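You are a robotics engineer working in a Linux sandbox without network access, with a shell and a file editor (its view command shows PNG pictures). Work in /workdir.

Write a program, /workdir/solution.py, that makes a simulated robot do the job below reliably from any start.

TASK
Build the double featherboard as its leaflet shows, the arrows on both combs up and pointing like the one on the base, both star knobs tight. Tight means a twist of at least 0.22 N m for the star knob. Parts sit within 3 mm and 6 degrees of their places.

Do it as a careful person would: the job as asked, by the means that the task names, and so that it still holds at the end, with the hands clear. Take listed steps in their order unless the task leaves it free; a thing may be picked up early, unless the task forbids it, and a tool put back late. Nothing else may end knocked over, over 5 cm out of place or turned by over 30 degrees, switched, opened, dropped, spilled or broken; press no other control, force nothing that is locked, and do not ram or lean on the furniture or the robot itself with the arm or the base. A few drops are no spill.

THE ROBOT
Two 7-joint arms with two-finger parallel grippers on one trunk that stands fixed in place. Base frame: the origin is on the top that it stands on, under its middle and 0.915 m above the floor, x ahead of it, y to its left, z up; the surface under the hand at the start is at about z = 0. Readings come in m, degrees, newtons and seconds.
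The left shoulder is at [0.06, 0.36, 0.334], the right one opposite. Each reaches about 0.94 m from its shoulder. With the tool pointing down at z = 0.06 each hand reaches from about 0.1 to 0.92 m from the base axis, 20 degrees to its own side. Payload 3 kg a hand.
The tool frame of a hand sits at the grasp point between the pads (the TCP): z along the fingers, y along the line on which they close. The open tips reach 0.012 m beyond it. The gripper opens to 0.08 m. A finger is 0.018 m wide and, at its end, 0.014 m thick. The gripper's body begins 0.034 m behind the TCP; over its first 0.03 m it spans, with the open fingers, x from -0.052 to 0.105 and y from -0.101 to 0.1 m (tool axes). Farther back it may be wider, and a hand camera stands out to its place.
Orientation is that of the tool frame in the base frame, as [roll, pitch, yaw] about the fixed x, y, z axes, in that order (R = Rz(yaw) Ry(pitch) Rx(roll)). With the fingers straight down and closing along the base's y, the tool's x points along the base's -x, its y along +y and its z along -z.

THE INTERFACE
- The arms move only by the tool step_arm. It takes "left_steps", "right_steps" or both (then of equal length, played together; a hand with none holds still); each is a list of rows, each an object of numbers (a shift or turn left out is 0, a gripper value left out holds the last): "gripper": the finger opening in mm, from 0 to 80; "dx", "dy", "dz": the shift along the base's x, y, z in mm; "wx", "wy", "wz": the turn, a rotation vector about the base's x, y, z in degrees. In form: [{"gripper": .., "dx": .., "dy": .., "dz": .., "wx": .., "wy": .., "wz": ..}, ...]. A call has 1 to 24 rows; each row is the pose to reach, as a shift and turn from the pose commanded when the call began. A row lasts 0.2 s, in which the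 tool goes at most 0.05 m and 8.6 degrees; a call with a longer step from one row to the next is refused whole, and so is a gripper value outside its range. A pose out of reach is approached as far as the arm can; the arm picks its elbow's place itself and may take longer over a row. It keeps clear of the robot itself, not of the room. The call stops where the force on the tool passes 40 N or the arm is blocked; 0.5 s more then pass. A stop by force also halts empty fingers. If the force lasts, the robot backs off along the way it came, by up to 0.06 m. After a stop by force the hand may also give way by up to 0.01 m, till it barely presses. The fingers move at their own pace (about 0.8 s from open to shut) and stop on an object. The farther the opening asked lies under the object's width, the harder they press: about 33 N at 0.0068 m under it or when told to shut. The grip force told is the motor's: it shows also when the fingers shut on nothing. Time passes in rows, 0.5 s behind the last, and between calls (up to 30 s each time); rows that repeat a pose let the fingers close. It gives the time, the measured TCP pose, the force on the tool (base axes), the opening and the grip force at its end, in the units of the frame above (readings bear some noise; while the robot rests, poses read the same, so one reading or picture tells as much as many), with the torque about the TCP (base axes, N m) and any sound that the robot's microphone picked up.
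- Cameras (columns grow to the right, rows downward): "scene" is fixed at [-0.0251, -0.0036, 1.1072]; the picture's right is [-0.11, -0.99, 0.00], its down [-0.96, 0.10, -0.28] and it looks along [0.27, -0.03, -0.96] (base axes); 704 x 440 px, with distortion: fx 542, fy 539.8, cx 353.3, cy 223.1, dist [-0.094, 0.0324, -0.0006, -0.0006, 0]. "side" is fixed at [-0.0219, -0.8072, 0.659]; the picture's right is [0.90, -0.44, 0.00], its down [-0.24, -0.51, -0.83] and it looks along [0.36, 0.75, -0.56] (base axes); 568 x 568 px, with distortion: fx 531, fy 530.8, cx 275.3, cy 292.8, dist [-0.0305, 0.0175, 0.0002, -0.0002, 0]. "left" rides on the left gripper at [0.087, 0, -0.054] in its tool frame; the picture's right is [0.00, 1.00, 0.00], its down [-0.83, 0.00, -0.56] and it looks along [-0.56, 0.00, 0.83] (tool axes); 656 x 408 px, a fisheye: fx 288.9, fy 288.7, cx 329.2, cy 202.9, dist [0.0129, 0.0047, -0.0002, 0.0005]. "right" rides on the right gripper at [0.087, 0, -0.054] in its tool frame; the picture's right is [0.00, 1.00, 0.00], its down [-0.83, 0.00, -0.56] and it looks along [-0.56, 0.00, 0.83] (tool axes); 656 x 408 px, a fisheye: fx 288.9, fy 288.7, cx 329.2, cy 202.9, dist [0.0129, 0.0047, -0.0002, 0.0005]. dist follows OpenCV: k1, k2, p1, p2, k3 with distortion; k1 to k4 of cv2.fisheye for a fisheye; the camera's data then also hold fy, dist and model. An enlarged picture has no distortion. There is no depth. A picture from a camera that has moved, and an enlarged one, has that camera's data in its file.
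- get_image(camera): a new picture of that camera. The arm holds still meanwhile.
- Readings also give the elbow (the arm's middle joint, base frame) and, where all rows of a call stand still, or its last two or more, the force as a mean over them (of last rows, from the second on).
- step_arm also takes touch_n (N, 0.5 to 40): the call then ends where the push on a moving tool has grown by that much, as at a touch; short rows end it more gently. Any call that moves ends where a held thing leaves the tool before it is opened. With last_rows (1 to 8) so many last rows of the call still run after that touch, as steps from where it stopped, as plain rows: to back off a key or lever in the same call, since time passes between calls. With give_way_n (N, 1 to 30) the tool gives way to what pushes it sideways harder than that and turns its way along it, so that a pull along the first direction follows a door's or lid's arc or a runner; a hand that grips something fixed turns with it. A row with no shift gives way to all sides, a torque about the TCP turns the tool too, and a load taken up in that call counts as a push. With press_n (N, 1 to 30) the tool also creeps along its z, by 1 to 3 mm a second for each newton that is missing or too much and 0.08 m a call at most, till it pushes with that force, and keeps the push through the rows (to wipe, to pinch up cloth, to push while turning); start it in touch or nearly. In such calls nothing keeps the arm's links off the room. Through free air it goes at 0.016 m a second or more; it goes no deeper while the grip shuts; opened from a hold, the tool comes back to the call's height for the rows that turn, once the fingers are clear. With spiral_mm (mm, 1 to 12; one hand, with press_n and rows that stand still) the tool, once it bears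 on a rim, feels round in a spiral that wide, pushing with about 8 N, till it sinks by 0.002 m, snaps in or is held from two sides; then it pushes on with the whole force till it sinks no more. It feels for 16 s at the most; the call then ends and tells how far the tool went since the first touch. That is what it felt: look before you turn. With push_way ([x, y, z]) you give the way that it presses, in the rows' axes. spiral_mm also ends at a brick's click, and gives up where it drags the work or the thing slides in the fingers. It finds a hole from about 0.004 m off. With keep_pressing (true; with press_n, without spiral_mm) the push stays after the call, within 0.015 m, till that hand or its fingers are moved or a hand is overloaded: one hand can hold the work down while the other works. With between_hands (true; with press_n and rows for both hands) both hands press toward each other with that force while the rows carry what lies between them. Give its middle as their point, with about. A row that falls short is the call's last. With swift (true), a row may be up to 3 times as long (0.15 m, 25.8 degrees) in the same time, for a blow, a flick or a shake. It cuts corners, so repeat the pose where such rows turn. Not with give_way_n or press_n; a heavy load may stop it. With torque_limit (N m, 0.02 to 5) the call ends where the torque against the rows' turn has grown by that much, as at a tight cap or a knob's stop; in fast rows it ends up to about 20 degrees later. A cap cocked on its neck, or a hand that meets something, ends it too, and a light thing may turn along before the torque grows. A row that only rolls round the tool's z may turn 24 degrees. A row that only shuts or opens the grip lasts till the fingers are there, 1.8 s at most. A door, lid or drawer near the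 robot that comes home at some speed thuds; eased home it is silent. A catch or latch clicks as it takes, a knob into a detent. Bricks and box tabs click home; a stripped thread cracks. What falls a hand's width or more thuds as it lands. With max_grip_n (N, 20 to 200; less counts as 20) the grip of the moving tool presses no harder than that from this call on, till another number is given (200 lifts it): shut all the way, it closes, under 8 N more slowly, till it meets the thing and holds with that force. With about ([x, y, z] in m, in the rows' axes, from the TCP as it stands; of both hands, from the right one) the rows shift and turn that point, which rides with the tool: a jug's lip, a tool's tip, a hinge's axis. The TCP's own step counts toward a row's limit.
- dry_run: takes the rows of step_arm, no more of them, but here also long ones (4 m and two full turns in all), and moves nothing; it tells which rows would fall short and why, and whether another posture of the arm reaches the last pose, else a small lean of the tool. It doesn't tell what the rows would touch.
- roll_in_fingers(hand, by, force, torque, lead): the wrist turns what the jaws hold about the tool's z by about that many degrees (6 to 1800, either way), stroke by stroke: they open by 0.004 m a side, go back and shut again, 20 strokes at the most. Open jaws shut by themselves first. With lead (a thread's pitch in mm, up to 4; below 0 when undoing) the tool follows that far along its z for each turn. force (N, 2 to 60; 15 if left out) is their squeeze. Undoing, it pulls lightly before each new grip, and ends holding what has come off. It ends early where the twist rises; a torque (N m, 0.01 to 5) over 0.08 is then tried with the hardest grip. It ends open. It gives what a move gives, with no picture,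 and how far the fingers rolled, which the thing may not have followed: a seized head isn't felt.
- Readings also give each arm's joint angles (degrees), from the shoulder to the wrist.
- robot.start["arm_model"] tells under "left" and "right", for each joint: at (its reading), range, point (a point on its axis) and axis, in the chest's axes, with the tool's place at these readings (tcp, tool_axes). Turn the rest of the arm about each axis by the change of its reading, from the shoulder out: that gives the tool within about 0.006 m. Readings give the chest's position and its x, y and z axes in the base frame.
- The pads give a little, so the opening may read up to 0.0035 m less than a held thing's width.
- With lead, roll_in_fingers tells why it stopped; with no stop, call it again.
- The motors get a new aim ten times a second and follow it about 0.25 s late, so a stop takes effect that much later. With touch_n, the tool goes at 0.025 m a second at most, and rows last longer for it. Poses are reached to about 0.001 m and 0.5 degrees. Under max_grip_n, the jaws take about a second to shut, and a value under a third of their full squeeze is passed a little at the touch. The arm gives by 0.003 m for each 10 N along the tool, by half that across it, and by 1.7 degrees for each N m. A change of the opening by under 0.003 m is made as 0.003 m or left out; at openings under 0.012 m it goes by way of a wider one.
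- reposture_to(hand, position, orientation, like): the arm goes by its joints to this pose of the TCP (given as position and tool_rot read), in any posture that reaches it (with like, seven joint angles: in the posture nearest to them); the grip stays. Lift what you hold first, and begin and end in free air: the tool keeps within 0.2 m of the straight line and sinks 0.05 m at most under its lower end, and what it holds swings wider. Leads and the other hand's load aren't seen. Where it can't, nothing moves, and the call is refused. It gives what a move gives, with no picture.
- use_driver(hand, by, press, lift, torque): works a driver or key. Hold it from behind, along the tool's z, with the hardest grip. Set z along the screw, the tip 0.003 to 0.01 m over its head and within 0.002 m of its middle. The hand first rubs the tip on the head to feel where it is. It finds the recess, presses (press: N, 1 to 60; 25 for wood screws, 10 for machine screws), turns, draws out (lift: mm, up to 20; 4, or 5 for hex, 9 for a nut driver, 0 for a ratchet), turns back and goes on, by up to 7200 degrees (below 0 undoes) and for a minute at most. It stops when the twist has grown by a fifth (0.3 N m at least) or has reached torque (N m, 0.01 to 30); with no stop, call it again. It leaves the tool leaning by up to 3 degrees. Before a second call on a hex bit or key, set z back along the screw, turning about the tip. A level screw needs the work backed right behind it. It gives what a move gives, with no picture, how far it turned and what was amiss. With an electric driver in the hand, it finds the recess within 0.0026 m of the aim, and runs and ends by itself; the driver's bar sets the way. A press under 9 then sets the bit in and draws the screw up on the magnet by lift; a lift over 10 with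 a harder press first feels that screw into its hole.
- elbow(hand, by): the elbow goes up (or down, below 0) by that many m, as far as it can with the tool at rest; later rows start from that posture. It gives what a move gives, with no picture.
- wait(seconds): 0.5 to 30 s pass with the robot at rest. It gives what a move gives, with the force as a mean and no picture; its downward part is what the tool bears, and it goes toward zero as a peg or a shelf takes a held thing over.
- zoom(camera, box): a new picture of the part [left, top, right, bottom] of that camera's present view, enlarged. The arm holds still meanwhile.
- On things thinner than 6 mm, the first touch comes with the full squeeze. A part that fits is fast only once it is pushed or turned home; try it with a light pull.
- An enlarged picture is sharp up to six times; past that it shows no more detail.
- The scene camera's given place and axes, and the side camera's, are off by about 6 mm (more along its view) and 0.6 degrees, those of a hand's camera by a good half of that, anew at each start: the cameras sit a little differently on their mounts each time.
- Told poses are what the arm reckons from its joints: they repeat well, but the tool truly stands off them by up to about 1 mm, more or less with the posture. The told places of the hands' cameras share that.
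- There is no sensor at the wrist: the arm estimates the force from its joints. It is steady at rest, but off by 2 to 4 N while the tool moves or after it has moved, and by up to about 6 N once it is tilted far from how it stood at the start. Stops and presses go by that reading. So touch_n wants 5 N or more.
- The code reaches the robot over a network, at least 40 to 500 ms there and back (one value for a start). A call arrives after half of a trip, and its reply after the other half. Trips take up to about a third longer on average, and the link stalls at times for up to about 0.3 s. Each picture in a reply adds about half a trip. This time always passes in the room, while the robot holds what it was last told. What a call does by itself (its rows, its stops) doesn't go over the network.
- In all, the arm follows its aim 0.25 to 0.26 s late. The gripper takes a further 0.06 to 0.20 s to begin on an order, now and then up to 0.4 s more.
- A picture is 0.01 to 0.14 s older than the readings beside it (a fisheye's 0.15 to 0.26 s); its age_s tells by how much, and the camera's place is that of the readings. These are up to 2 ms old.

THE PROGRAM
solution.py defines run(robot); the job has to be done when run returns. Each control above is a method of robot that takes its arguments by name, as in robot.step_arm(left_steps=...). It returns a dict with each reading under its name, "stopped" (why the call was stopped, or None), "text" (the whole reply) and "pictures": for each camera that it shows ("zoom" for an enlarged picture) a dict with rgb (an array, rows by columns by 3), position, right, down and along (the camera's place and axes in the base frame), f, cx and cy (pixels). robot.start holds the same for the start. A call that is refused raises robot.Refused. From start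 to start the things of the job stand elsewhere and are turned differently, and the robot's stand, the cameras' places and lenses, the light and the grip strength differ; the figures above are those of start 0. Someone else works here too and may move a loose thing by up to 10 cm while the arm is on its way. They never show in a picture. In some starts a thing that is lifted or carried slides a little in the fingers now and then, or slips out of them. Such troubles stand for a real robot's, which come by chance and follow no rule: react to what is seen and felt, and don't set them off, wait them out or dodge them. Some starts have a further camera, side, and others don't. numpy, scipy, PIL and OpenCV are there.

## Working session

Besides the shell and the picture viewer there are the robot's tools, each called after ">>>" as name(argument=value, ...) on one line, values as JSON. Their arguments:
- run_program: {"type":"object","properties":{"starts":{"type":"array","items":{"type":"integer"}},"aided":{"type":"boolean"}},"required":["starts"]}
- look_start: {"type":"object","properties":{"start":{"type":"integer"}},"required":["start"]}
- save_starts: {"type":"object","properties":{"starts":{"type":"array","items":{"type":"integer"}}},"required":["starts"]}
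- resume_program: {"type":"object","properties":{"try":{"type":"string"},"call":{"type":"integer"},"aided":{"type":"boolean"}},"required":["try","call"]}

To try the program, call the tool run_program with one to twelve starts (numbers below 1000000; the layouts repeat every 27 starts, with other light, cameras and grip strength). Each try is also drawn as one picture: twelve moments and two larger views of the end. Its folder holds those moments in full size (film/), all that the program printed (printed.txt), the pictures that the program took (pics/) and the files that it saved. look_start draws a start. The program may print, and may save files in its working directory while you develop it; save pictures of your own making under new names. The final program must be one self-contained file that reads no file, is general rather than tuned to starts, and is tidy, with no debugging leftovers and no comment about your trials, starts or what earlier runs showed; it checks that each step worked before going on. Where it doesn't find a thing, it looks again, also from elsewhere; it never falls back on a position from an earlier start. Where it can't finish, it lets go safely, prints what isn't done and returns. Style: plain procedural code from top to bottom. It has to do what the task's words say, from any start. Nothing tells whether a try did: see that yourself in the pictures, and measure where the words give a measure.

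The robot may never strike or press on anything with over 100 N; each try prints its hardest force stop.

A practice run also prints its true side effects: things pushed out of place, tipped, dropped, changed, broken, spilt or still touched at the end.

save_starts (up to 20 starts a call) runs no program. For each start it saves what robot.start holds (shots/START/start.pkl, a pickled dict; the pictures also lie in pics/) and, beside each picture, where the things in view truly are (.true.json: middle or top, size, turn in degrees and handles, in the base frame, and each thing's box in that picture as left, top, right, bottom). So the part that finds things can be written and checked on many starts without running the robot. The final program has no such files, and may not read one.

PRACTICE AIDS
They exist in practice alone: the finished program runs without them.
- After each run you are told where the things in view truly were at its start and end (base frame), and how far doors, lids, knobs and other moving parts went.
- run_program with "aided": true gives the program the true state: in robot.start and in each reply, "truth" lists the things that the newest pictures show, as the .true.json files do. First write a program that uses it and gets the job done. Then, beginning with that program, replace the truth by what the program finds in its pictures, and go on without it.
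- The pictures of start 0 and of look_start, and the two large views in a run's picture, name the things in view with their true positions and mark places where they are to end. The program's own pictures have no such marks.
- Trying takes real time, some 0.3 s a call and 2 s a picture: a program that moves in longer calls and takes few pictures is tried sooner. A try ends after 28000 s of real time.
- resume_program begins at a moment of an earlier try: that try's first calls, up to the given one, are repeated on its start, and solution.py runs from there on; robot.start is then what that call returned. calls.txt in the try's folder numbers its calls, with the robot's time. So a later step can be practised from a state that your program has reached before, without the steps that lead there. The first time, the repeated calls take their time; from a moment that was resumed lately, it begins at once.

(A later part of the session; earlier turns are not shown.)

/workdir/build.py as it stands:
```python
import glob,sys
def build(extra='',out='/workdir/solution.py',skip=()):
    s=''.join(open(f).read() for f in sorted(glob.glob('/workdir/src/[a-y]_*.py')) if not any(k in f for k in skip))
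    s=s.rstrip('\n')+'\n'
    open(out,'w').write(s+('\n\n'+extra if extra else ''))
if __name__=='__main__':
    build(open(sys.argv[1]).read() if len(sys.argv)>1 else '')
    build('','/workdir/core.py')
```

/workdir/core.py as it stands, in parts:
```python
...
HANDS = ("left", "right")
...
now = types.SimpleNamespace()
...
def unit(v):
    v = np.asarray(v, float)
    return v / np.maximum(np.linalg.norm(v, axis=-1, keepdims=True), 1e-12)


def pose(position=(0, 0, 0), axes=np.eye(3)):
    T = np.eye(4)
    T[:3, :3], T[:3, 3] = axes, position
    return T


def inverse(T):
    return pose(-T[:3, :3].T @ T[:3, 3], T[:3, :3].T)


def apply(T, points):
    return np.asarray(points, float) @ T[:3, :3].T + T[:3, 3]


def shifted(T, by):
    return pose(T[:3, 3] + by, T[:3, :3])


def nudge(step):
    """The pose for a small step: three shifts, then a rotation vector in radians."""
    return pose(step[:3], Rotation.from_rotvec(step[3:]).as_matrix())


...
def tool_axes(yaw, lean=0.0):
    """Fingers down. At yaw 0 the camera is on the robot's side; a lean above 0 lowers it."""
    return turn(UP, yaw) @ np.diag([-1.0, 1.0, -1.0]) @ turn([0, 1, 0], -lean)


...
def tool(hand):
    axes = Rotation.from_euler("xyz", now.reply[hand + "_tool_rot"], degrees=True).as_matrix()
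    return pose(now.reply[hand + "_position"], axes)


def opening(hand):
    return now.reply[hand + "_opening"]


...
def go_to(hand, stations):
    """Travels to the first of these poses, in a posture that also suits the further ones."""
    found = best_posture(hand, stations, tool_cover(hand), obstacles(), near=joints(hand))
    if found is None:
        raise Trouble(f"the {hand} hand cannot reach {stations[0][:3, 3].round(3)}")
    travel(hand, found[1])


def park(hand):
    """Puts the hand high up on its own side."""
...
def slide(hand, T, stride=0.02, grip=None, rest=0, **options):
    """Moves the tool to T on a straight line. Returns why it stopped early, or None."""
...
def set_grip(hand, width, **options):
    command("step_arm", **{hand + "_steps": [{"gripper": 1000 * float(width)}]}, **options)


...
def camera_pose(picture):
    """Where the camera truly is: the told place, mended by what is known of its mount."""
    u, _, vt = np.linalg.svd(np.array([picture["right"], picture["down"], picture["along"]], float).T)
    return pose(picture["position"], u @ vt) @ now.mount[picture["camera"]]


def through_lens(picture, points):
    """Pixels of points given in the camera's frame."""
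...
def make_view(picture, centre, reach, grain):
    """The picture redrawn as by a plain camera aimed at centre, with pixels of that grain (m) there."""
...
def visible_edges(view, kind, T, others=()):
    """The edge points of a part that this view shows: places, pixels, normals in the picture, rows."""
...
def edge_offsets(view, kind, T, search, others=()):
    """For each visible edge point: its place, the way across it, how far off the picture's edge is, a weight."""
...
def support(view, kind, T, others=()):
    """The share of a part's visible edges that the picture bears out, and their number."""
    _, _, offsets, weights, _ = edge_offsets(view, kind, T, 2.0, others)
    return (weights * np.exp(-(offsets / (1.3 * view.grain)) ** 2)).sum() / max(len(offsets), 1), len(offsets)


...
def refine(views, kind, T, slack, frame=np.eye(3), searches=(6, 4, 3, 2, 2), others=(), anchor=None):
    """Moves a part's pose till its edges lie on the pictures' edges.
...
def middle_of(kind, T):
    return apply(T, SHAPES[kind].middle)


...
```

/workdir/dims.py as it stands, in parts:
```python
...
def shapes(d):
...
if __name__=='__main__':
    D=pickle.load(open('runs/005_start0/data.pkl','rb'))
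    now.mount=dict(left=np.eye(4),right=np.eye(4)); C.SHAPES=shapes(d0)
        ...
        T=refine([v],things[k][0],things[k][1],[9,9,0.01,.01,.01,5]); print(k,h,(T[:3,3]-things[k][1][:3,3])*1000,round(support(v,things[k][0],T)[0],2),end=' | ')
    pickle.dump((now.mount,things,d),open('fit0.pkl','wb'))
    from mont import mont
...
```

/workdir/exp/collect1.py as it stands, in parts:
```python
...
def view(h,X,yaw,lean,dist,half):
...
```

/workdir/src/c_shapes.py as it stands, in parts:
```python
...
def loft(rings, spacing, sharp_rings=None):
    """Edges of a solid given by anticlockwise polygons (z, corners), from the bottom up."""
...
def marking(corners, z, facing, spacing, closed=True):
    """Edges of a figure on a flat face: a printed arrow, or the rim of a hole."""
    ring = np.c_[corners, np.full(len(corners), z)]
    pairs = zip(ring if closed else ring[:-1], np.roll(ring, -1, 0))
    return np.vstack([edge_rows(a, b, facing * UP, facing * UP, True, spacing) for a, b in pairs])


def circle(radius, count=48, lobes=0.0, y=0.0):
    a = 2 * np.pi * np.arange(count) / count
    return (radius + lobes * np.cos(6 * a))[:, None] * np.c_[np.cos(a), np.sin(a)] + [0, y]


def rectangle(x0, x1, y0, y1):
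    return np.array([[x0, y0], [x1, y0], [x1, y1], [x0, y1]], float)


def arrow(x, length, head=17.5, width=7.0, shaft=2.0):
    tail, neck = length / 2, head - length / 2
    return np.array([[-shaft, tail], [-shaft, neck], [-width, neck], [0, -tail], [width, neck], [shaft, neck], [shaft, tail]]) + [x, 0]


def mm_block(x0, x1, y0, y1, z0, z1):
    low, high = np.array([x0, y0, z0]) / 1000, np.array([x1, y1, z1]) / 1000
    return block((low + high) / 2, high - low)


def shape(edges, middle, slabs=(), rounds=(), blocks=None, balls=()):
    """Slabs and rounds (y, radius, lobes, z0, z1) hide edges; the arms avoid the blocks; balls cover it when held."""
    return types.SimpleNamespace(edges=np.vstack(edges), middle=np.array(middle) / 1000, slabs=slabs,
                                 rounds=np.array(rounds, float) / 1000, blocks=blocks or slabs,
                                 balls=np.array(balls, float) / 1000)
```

View /workdir/viz/a.png

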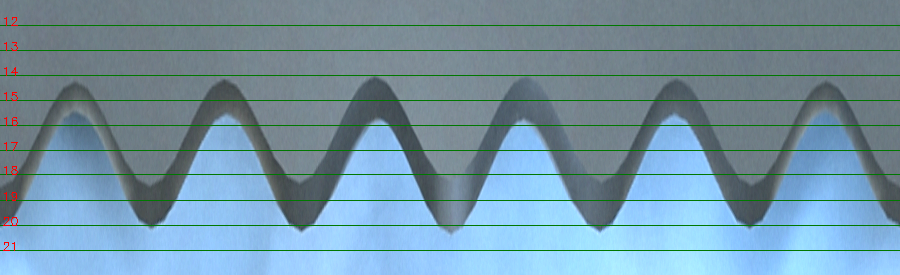

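```bash
cd /workdir; cat > dims3.py <<'E'
from dims import *
D=pickle.load(open('runs/005_start0/data.pkl','rb'))
now.mount,things,d=pickle.load(open('fit0.pkl','rb'))
fixed=dict(cy=75,wr=12,pr=11,kz3=24,wt=2,ct=14,pt=20,cx0=-13.5,sy=45,slc=45)
d.update(fixed); d['bb']=1.0; d['bt']=15; C.SHAPES=shapes(d); dd=dict(d)
for t,z in zip(things,[12,20,12,20,12,34]): t[1][2,3]=z/1000
obs=[]
for x in D:
    k=int(np.argmin([np.linalg.norm(middle_of(*t)-x['X']) for t in things])); p=x['zoom']; p['camera']=x['hand']; p['hiders']=[]
    big=things[k][0] in('base','comb')
    obs.append([k,x['hand'],make_view(p,np.array(x['X']),0.1 if big else 0.03,0.0003 if big else 0.00012),np.zeros(6)])
names=[n for n in d if n not in fixed]; nt=len(things); o1=12+6*nt; o2=o1+6*len(obs); N=o2+len(names)
for it,search in enumerate([7,6,5,4,3,3,3,2.5,2.5,2,2,2,2]):
    C.SHAPES=S0=shapes(d); dS={n:shapes({**d,n:d[n]+1e-4}) for n in names}
    H=np.zeros((N,N)); b=np.zeros(N); rms=[]
    for j,(k,h,v,e) in enumerate(obs):
        kind,T=things[k]; T=pose(T[:3,3]+e[:3],nudge(e)[:3,:3]@T[:3,:3]); Cp=camera_pose(v.picture)
        P,way,off,w,rows=edge_offsets(v,kind,T,search); w=w/(1+(off/(0.35*search*v.grain))**2)**2/(v.grain)**2
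        J=np.zeros((len(P),N)); o=6*HANDS.index(h)
        J[:,o:o+6]=-np.c_[way@Cp[:3,:3],np.cross(P-Cp[:3,3],way)@Cp[:3,:3]]
        J[:,12+6*k:18+6*k]=J[:,o1+6*j:o1+6*j+6]=np.c_[way,np.cross(P-T[:3,3],way)]
        for i,n in enumerate(names):
            if dS[n][kind].edges.shape==S0[kind].edges.shape:
                J[:,o2+i]=(((dS[n][kind].edges[rows,:3]-S0[kind].edges[rows,:3])/1e-4@T[:3,:3].T)*way).sum(1)
        H+=J.T@(J*w[:,None]); b+=J.T@(w*off); rms.append(np.sqrt((w*off**2).sum()/w.sum())*1000)
        pr=np.array([4e-4]*3+[0.001]*3)**-2.; s=slice(o1+6*j,o1+6*j+6); H[s,s]+=np.diag(pr); b[s]-=pr*e
    H[:o1,:o1]+=np.diag(np.r_[np.tile([4e-3]*3+[0.01]*3,2),np.tile([5e-3,5e-3,1e-6,1e-6,1e-6,0.05],nt)]**-2.)
    H[o2:,o2:]+=np.eye(len(names))*2; b[o2:]-=2*np.array([d[n]-dd[n] for n in names])
    s=np.linalg.solve(H,b)
    for i,h in enumerate(HANDS): now.mount[h]=now.mount[h]@nudge(s[6*i:6*i+6])
    for k in range(nt):
        T=things[k][1]; things[k][1]=pose(T[:3,3]+s[12+6*k:15+6*k],nudge(s[12+6*k:18+6*k])[:3,:3]@T[:3,:3])
    for j,x in enumerate(obs): x[3]+=s[o1+6*j:o1+6*j+6]
    for i,n in enumerate(names): d[n]+=s[o2+i]
print(np.array(rms)); print({n:round(float(v),2) for n,v in d.items()})
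for h in HANDS: print(h,now.mount[h][:3,3]*1000,Rotation.from_matrix(now.mount[h][:3,:3]).as_rotvec(degrees=True))
for k,T in things: print(k,T[:3,3]*1000,Rotation.from_matrix(T[:3,:3]).as_rotvec(degrees=True))
for k,h,v,e in obs: print(things[k][0],h,e[:3]*1000,np.degrees(e[3:]))
pickle.dump((now.mount,things,d),open('fit1.pkl','wb'))
E
python3 dims3.py
```

```text
[0.085 0.086 0.086 0.081 0.085 0.081 0.064 0.066 0.08  0.037 0.038 0.037 0.026 0.024 0.021 0.021 0.084 0.093 0.096 0.093 0.097 0.089 0.053 0.058]
{'bt': 16.08, 'bx0': -59.99, 'bx1': 13.8, 'by': 84.25, 'sy': 45.0, 'sr': 3.94, 'sh': 78.6, 'sc': 1.92, 'sci': 1.47, 'ax': -43.12, 'al': 46.31, 'ah': 17.77, 'aw': 7.23, 'ash': 2.07, 'bb': 0.94, 'cx0': -13.5, 'cx1': 13.53, 'cy': 75.0, 'ct': 14.0, 'slx': 8.01, 'sly': 4.6, 'slc': 45.0, 'ftip': 42.56, 'fsl': 14.96, 'fend': -61.52, 'cax': 0.45, 'cal': 46.15, 'cah': 17.59, 'caw': 6.92, 'cash': 1.95, 'kr': 17.94, 'kl': 2.11, 'ki': 1.91, 'kz0': 12.0, 'kz1': 13.0, 'kz2': 21.83, 'kz3': 24.0, 'kh': 9.53, 'wr': 12.0, 'wh': 4.36, 'wt': 2.0, 'pr': 11.0, 'ph': 4.47, 'pt': 20.0}
left [0.792 2.088 3.587] [0.023 0.061 0.071]
right [-1.984 -0.095 -2.289] [0.211 0.234 0.07 ]
base [309.891   0.145  12.   ] [ 0.007 -0.006 -0.136]
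comb [270.475 235.251  20.   ] [ 0.001  0.001 -0.125]
knob [367.1   -85.621  12.   ] [-0.    -0.     3.883]
washer [ 360.109 -234.793   20.   ] [-0.    -0.    -2.097]
spacer [ 450.241 -339.762   12.   ] [-0.     0.001  0.554]
comb [429.089 235.129  34.   ] [  0.19  179.999   0.007]
base right [-0.042  0.072  0.299] [-0.009  0.032 -0.011]
base right [ 0.334  0.215 -0.205] [-0.002  0.014  0.   ]
base right [0.441 0.052 0.182] [ 0.036 -0.003  0.016]
base right [0.376 0.097 0.061] [ 0.021  0.042 -0.012]
base right [0.44  0.05  0.004] [0.005 0.011 0.007]
base right [0.537 0.367 0.346] [ 0.008  0.011 -0.006]
comb right [-0.049 -0.025 -0.131] [ 0.016  0.009 -0.011]
comb right [ 0.074  0.068 -0.371] [0.018 0.005 0.001]
comb right [-0.025 -0.043 -0.112] [ 0.011 -0.009  0.01 ]
knob right [-0.084  0.102  0.021] [-0.    -0.001  0.003]
knob right [ 0.05  -0.028  0.013] [ 0.004  0.006 -0.009]
knob right [ 0.034 -0.075 -0.105] [-0.    -0.002  0.006]
washer right [-0.074  0.154  0.199] [ 0.    -0.002  0.   ]
washer right [ 0.074 -0.154  0.151] [0.004 0.001 0.   ]
spacer right [-0.108  0.03   0.176] [ 0.002  0.006 -0.   ]
spacer right [ 0.108 -0.03  -0.101] [ 0.015  0.014 -0.   ]
base left [ 0.267  0.227 -0.099] [-0.009  0.01   0.003]
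base left [-0.291  0.048  0.008] [-0.001 -0.003  0.002]
base left [-0.547 -0.319  0.312] [ 0.033  0.025 -0.024]
base left [-0.32  -0.134  0.01 ] [-0.002  0.002  0.02 ]
base left [-0.546 -0.507  0.183] [ 0.009 -0.005 -0.008]
base left [-0.65  -0.168 -0.416] [-0.008  0.     0.015]
comb left [ 0.141 -0.014 -0.057] [ 0.001 -0.005  0.004]
comb left [-0.141  0.014 -0.288] [ 0.015  0.009 -0.004]
```

```bash
cd /workdir; cat >> src/c_shapes.py <<'E'

STUD_Y, STUD_TOP, PLATE, COMB, SPACER, WASHER, KNOB = 0.045, 0.079, 0.016, 0.014, 0.020, 0.002, 0.024


def base_shape():
    """Its origin lies on the board midway between the studs; its arrow points along -y."""
    edges = [loft([(0, rectangle(-60, 14, -84.3, 84.3)), (15, rectangle(-60, 14, -84.3, 84.3)),
                   (16, rectangle(-59, 13, -83.3, 83.3))], 3, sharp_rings=[]),
             marking(arrow(-43.1, 46.3, 17.7, 7.15, 2.05), 16, 1, 1.5)]
    edges += [loft([(16, circle(3.95, 24, y=y)), (76.9, circle(3.95, 24, y=y)), (78.8, circle(2.5, 24, y=y))], 2, [])
              for y in (-45, 45)]
    plate = mm_block(-60, 14, -85, 85, 0, 16)
    return shape(edges, [-23, 0, 16], [plate], [[y, 4, 0, 0, 78] for y in (-45, 45)],
                 [plate] + [mm_block(-4, 4, y - 4, y + 4, 0, 79) for y in (-45, 45)])


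def comb_shape():
    """Its origin lies on the plain face midway between the slots; feathers along +x, arrow along -y."""
    outline = np.array([[-13.5, -75], [13.5, -75], [13.5, -61.5], [42.5, -76.5], [42.5, 60], [13.5, 75], [-13.5, 75]])
    edges = [loft([(0, outline), (14, outline)], 3)]
    edges += [marking(rectangle(-8, 8, y - 4.6, y + 4.6), z, facing, 1.5) for y in (-45, 45) for z, facing in ((0, -1), (14, 1))]
    balls = [[x, y, 7, 9] for x in (-5, 14.5, 34) for y in np.linspace(-68, 68, 7)]
    return shape(edges, [14.5, 0, 7], [mm_block(-13.5, 13.5, -75, 75, 0, 14), mm_block(13.5, 42.5, -62, 60, 0, 14)],
                 blocks=[mm_block(-13.5, 42.5, -76.5, 75, 0, 14)], balls=balls)


def ring_shape(radius, bore, height):
    edges = [loft([(0, circle(radius)), (height, circle(radius))], 1.5),
             marking(circle(bore, 24), 0, -1, 1.5), marking(circle(bore, 24), height, 1, 1.5)]
    return shape(edges, [0, 0, height / 2], rounds=[[0, radius, 0, 0, height]],
                 blocks=[mm_block(-radius, radius, -radius, radius, 0, height)], balls=[[0, 0, height / 2, radius]])


def knob_shape():
    """Its origin lies at the mouth of its thread; one lobe points along +x."""
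    rim, inset = circle(17.9, 72, 2.15), circle(16.0, 72, 2.1)
    edges = [loft([(12, inset), (13.2, rim), (21.9, rim), (24, inset)], 1.5, [0, 3]),
             loft([(0, circle(9.6)), (12, circle(9.6))], 1.5, [0])]
    return shape(edges, [0, 0, 12], rounds=[[0, 9.6, 0, 0, 12], [0, 17.6, 2.15, 13, 23]],
                 blocks=[mm_block(-19, 19, -19, 19, 0, 24)], balls=[[0, 0, 15, 19]])


SHAPES = {"base": base_shape(), "comb": comb_shape(), "spacer": ring_shape(11, 4.5, 20),
          "washer": ring_shape(12, 4.4, 2), "knob": knob_shape()}

E
cat > src/f_look.py <<'E'

# ---------------------------------------------------------------- taking pictures

def hand_hiders(hand):
    """Blocks for the fingers and the gripper's body, which hide things from the cameras."""
    half, T = 500 * opening(hand), tool(hand)
    pieces = [mm_block(-30, 24, -104, 104, -100, -34)]
    for side in (-1, 1):
        for y0, y1, z0, z1 in ((-1, 15.5, -8, 13), (5, 23, -17, -6), (12, 29, -36, -15)):
            pieces.append(mm_block(-11, 11, *sorted((side * (half + y0), side * (half + y1))), z0, z1))
    return [(T @ place, size) for place, size in pieces]


def label(picture, camera):
    return dict(picture, camera=camera, hiders=[piece for hand in HANDS for piece in hand_hiders(hand)])


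def photo(camera):
    return label(now.robot.get_image(camera=camera)["pictures"][camera], camera)


def eye(camera):
    """The camera's pose at this moment."""
    first = now.first[camera]
    return tool(camera) @ now.seat[camera] @ now.mount[camera] if camera in HANDS else camera_pose(first)


def close_up(camera, centre, reach):
    """An enlarged picture of what lies within reach of centre."""
    lens, target = now.first[camera], apply(inverse(eye(camera)), centre)
    across = unit(np.cross([0, 1, 0], target))
    ring = circle(reach, 12)
    uv = through_lens(lens, target + ring[:, :1] * across + ring[:, 1:] * unit(np.cross(target, across)))
    height, width = lens["rgb"].shape[:2]
    low, high = np.maximum(uv.min(0) - 4, 0), np.minimum(uv.max(0) + 4, [width, height])
    if (high - low).min() < 12 or (high - low).max() > 400:
        return photo(camera)
    return label(now.robot.zoom(camera=camera, box=[int(v) for v in (*low, *high)])["pictures"]["zoom"], camera)


def begin(robot):
    now.robot, now.reply, now.random = robot, robot.start, np.random.default_rng(0)
    now.held, now.things = dict.fromkeys(HANDS), []
    now.parked, now.free_to_park = dict.fromkeys(HANDS, False), dict.fromkeys(HANDS, True)
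    now.mount = {camera: np.eye(4) for camera in robot.start["pictures"]}
    now.first = {camera: label(picture, camera) for camera, picture in robot.start["pictures"].items()}
    now.seat = {hand: inverse(tool(hand)) @ camera_pose(now.first[hand]) for hand in HANDS}

E
cat > exp/common.py <<'E'
import sys; sys.path.insert(0,'/workdir')
import pickle, time
np.set_printoptions(precision=4,suppress=True,linewidth=160)
def show(h,tag=''):
    r=now.reply; print(tag,h,'t',r['time_s'],r['stopped'],r[h+'_position'],r[h+'_tool_rot'],'F',r[h+'_force'],'T',r[h+'_torque'],'open',r[h+'_opening'],r[h+'_grasp_force'])
def NS(**k): return types.SimpleNamespace(**k)
def drawv(view,items,name):
    im=np.clip(255*(view.image/np.percentile(view.image,99.5))**0.8,0,255).astype(np.uint8)[:,:,::-1].copy()
    for kind,T,others in items:
        for u in visible_edges(view,kind,T,others)[1]: cv2.circle(im,tuple(u.round().astype(int)),1,(0,0,255),-1)
    cv2.imwrite(name+'.png',im)
def setup0(robot):
    begin(robot); now.board=pose([0.36,0,0]); m,things,d=pickle.load(open('/workdir/fit1.pkl','rb')); now.mount.update(m)
    now.base=NS(kind='base',T=pose([0.310,0,0.012])); now.things=[now.base]
def pick(h,kind,T,G,w,tag):
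    Tg=T@G; hover=shifted(Tg,[0,0,0.05])
    go_to(h,[hover,Tg]); set_grip(h,w)
    slide(h,Tg,touch_n=8); show(h,'at grasp'); print('   err',(tool(h)[:3,3]-Tg[:3,3])*1000)
    set_grip(h,0); show(h,'closed')
    slide(h,hover); show(h,'lifted')
    now.held[h]=NS(kind=kind,T=inverse(G))
    inhand(h,tag)
def inhand(h,tag):
    k=now.held[h].kind; T=tool(h)@now.held[h].T; big=k=='comb'
    c=middle_of(k,T); p=close_up(h,c,0.1 if big else 0.035); v=make_view(p,c,0.1 if big else 0.03,0.0003 if big else 0.00012)
    T2=refine([v],k,T,[3,0.5,3,2,10,3],tool(h)[:3,:3],searches=(14,10,6,4,3,2,2))
    G=inverse(tool(h))@T2
    print('   inhand',tag,(middle_of(k,G)-middle_of(k,now.held[h].T))*1000,Rotation.from_matrix(G[:3,:3]@now.held[h].T[:3,:3].T).as_rotvec(degrees=True),support(v,k,T2))
    drawv(v,[(k,T2,())],'v_'+tag); return G
E
cat > exp/phys1.py <<'E'
def run(robot):
    setup0(robot); B=now.base.T
    park('left'); h='right'
    G=pose([0.0145,0,0.016],tool_axes(90,10))
    pick(h,'comb',pose([0.2705,0.235,0.02]),G,0.08,'comb')
    Tp=B@pose([0,0,PLATE])@G; top=shifted(Tp,[0,0,0.063+0.008])
    go_to(h,[shifted(top,[0,0,0.02]),Tp]); slide(h,top); inhand(h,'comb_top')
    slide(h,Tp,touch_n=6); show(h,'placed'); print(now.reply['text'])
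    set_grip(h,0.08); now.held[h]=None; slide(h,top)
    for i,(xy,y,off) in enumerate([([0.45,-0.34],0.045,[0,0,0]),([0.311,-0.369],-0.045,[0.0015,0,0])]):
        G=pose([0,0,0.017],tool_axes(0))
        T=pose(xy+[0.012])
        if i==1: G=pose([0,0,0.017],tool_axes(0,-25))
        pick(h,'spacer',T,G,0.04,f'spacer{i}')
        Tp=shifted(B@pose([0,y,PLATE+COMB+0.003+0.004*i])@G,off); top=shifted(Tp,[0,0,0.049+0.005])
        go_to(h,[shifted(top,[0,0,0.02]),Tp]); slide(h,top); inhand(h,f'spacer_top{i}')
        slide(h,Tp,touch_n=6); show(h,'placed'); print('   err',(tool(h)[:3,3]-Tp[:3,3])*1000)
        set_grip(h,0.04); now.held[h]=None; slide(h,top)
    close_up(h,apply(B,[0,0,0.03]),0.1)
E
cat exp/common.py exp/phys1.py > exp/_x.py; python3 build.py exp/_x.py
```

```text
(no output)
```

>>> run_program(starts=[0])

```text
start 0: the program ran to its end; ended at 70 s after 42 calls; force stops 0; side effects: none; picture: runs/006_start0/film.png
truly, at the start (base frame, m): maple featherboard comb middle [0.285, 0.234, 0.027], turned -90.0 degrees; aluminium spacer middle [0.45, -0.34, 0.022], turned -113.0 degrees; brass washer middle [0.27, -0.235, 0.021], turned 180.0 degrees; maple featherboard comb middle [0.415, 0.234, 0.027], turned -90.0 degrees; aluminium spacer middle [0.311, -0.369, 0.022], turned -108.0 degrees; brass washer middle [0.36, -0.235, 0.021], turned 180.0 degrees; star knob middle [0.211, -0.208, 0.024], turned -163.0 degrees; star knob middle [0.367, -0.086, 0.024], turned 94.0 degrees; trivet leaflet middle [0.631, -0.2, 0.133], turned -90.0 degrees; fixings box latch middle [0.464, -0.691, 0.141], turned to 0.0 degrees (shut 0.0, open 100.0); ear defenders middle [0.58, -0.516, 0.041], turned -90.0 degrees; featherboard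 leaflet middle [0.638, 0.24, 0.133], turned -91.0 degrees; steel bench weight middle [0.32, -0.641, 0.101], turned -90.0 degrees; dowel box lid middle [0.32, -0.641, 0.068], turned -96.0 degrees; blue kit board middle [0.36, 0.0, 0.01], turned -90.0 degrees; featherboard base middle [0.287, 0.0, 0.051], turned -90.0 degrees
truly, at the end (base frame, m): maple featherboard comb middle [0.325, -0.001, 0.035], turned -90.0 degrees; aluminium spacer middle [0.309, 0.045, 0.052], turned -114.0 degrees; brass washer middle [0.27, -0.235, 0.021], turned 180.0 degrees; maple featherboard comb middle [0.415, 0.234, 0.027], turned -90.0 degrees; aluminium spacer middle [0.377, -0.053, 0.023], turned -91.0 degrees; brass washer middle [0.36, -0.235, 0.021], turned 180.0 degrees; star knob middle [0.211, -0.208, 0.024], turned -163.0 degrees; star knob middle [0.368, -0.086, 0.024], turned 91.0 degrees; featherboard base middle [0.287, 0.0, 0.051], turned -90.0 degrees; blue kit board middle [0.36, 0.0, 0.01], turned -90.0 degrees; trivet leaflet middle [0.631, -0.2, 0.133], turned -90.0 degrees; featherboard leaflet middle [0.638, 0.24, 0.133], turned -91.0 degrees
truly, parts that move: fixings box latch turns from 0 (shut) to 100 (open) degrees: 0 at the start, 0 to 0 on the way, 0 at the end
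 -0.08]
left_opening: 0.0799
left_grasp_force: 0.1
left_joint angles: [-0.4, -34.3, -8.1, 147.0, -4.9, 67.3, -5.0]
left_elbow: [-0.0511, 0.371, 0.641]
right_position: [0.3238, 0.0001, 0.1044]
right_tool_rot: [-179.7, 9.8, -90.3]
right_force: [-0.7, -0.9, 0.2]
right_torque: [0.05, -0.09, 0.01]
right_opening: 0.0554
right_grasp_force: 33.4
right_joint angles: [44.5, 8.8, 10.4, 152.0, 19.0, 11.8, -53.4]
right_elbow: [0.1411, -0.259, 0.634]
right joints allow a turn about the tool's z of: [210.0, -220.0]
chest position: [0.0, -0.0, 0.334]
chest axes: [[1.0, 0.0, 0.0], [0.0, 1.0, 0.0], [0.0, 0.0, 1.0]]
stopped in row 1 (right hand): the force on the tool changed by as much as was asked; the commanded pose now lies on the row's line, as far along as the tool got
at grasp right t 35.1 None [0.4501, -0.3396, 0.0291] [-179.9, 0.0, -179.9] F [0.6, -0.1, 1.4] T [0.01, -0.1, 0.01] open 0.0399 0.0
   err [0.1 0.4 0.1]
closed right t 36.4 None [0.4499, -0.3397, 0.029] [-179.9, 0.0, -179.9] F [0.6, 0.0, 1.1] T [0.0, -0.12, 0.02] open 0.0211 33.0
lifted right t 37.9 None [0.4495, -0.3402, 0.0792] [-179.9, -0.1, -179.9] F [-1.0, -0.5, 0.6] T [0.03, -0.12, -0.04] open 0.0211 32.3
   inhand spacer0 [-0.9832 -0.0723  0.3983] [-0.1455  0.0496  0.0003] (np.float64(0.9325689834079905), 74)
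   inhand spacer_top0 [-0.1906  0.2149  0.7142] [-0.0511  0.0899  0.0002] (np.float64(0.9005875199305098), 74)
placed right t 46.1 None [0.3103, 0.0452, 0.0612] [-179.8, -0.1, 180.0] F [0.0, -0.7, 1.1] T [0.02, -0.07, 0.0] open 0.0211 32.5
   err [ 0.3  0.2 -0.8]
at grasp right t 57.0 None [0.3107, -0.3691, 0.0285] [180.0, -25.1, -179.7] F [0.1, 0.7, 1.5] T [-0.09, -0.03, 0.01] open 0.0403 0.0
   err [-0.3 -0.1 -0.5]
closed right t 58.4 None [0.3107, -0.3691, 0.0285] [-180.0, -25.0, -179.7] F [0.1, 0.6, 1.4] T [-0.08, -0.04, -0.01] open 0.0208 33.1
lifted right t 59.9 None [0.3108, -0.369, 0.0793] [-180.0, -25.2, 179.8] F [0.0, 0.1, 0.2] T [-0.09, -0.18, -0.03] open 0.0208 32.7
   inhand spacer1 [ 0.12   -0.2226 -0.9568] [-0.0675 -0.071  -0.071 ] (np.float64(0.838913772597424), 73)
   inhand spacer_top1 [-0.1422  0.0801 -0.2519] [0.0095 0.1601 0.0099] (np.float64(0.7938755874604414), 74)
placed right t 66.3 stopped in row 2 (right hand): the force on the tool changed by as much as was asked; the commanded pose now lies on the row's line, as far along as the tool got [0.3113, -0.046, 0.107] [180.0, -24.9, 180.0] F [-0.7, 0.4, 2.7] T [-0.15, -0.14, 0.06] open 0.0208 33.1
   err [-0.2 -1.  41. ]
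```

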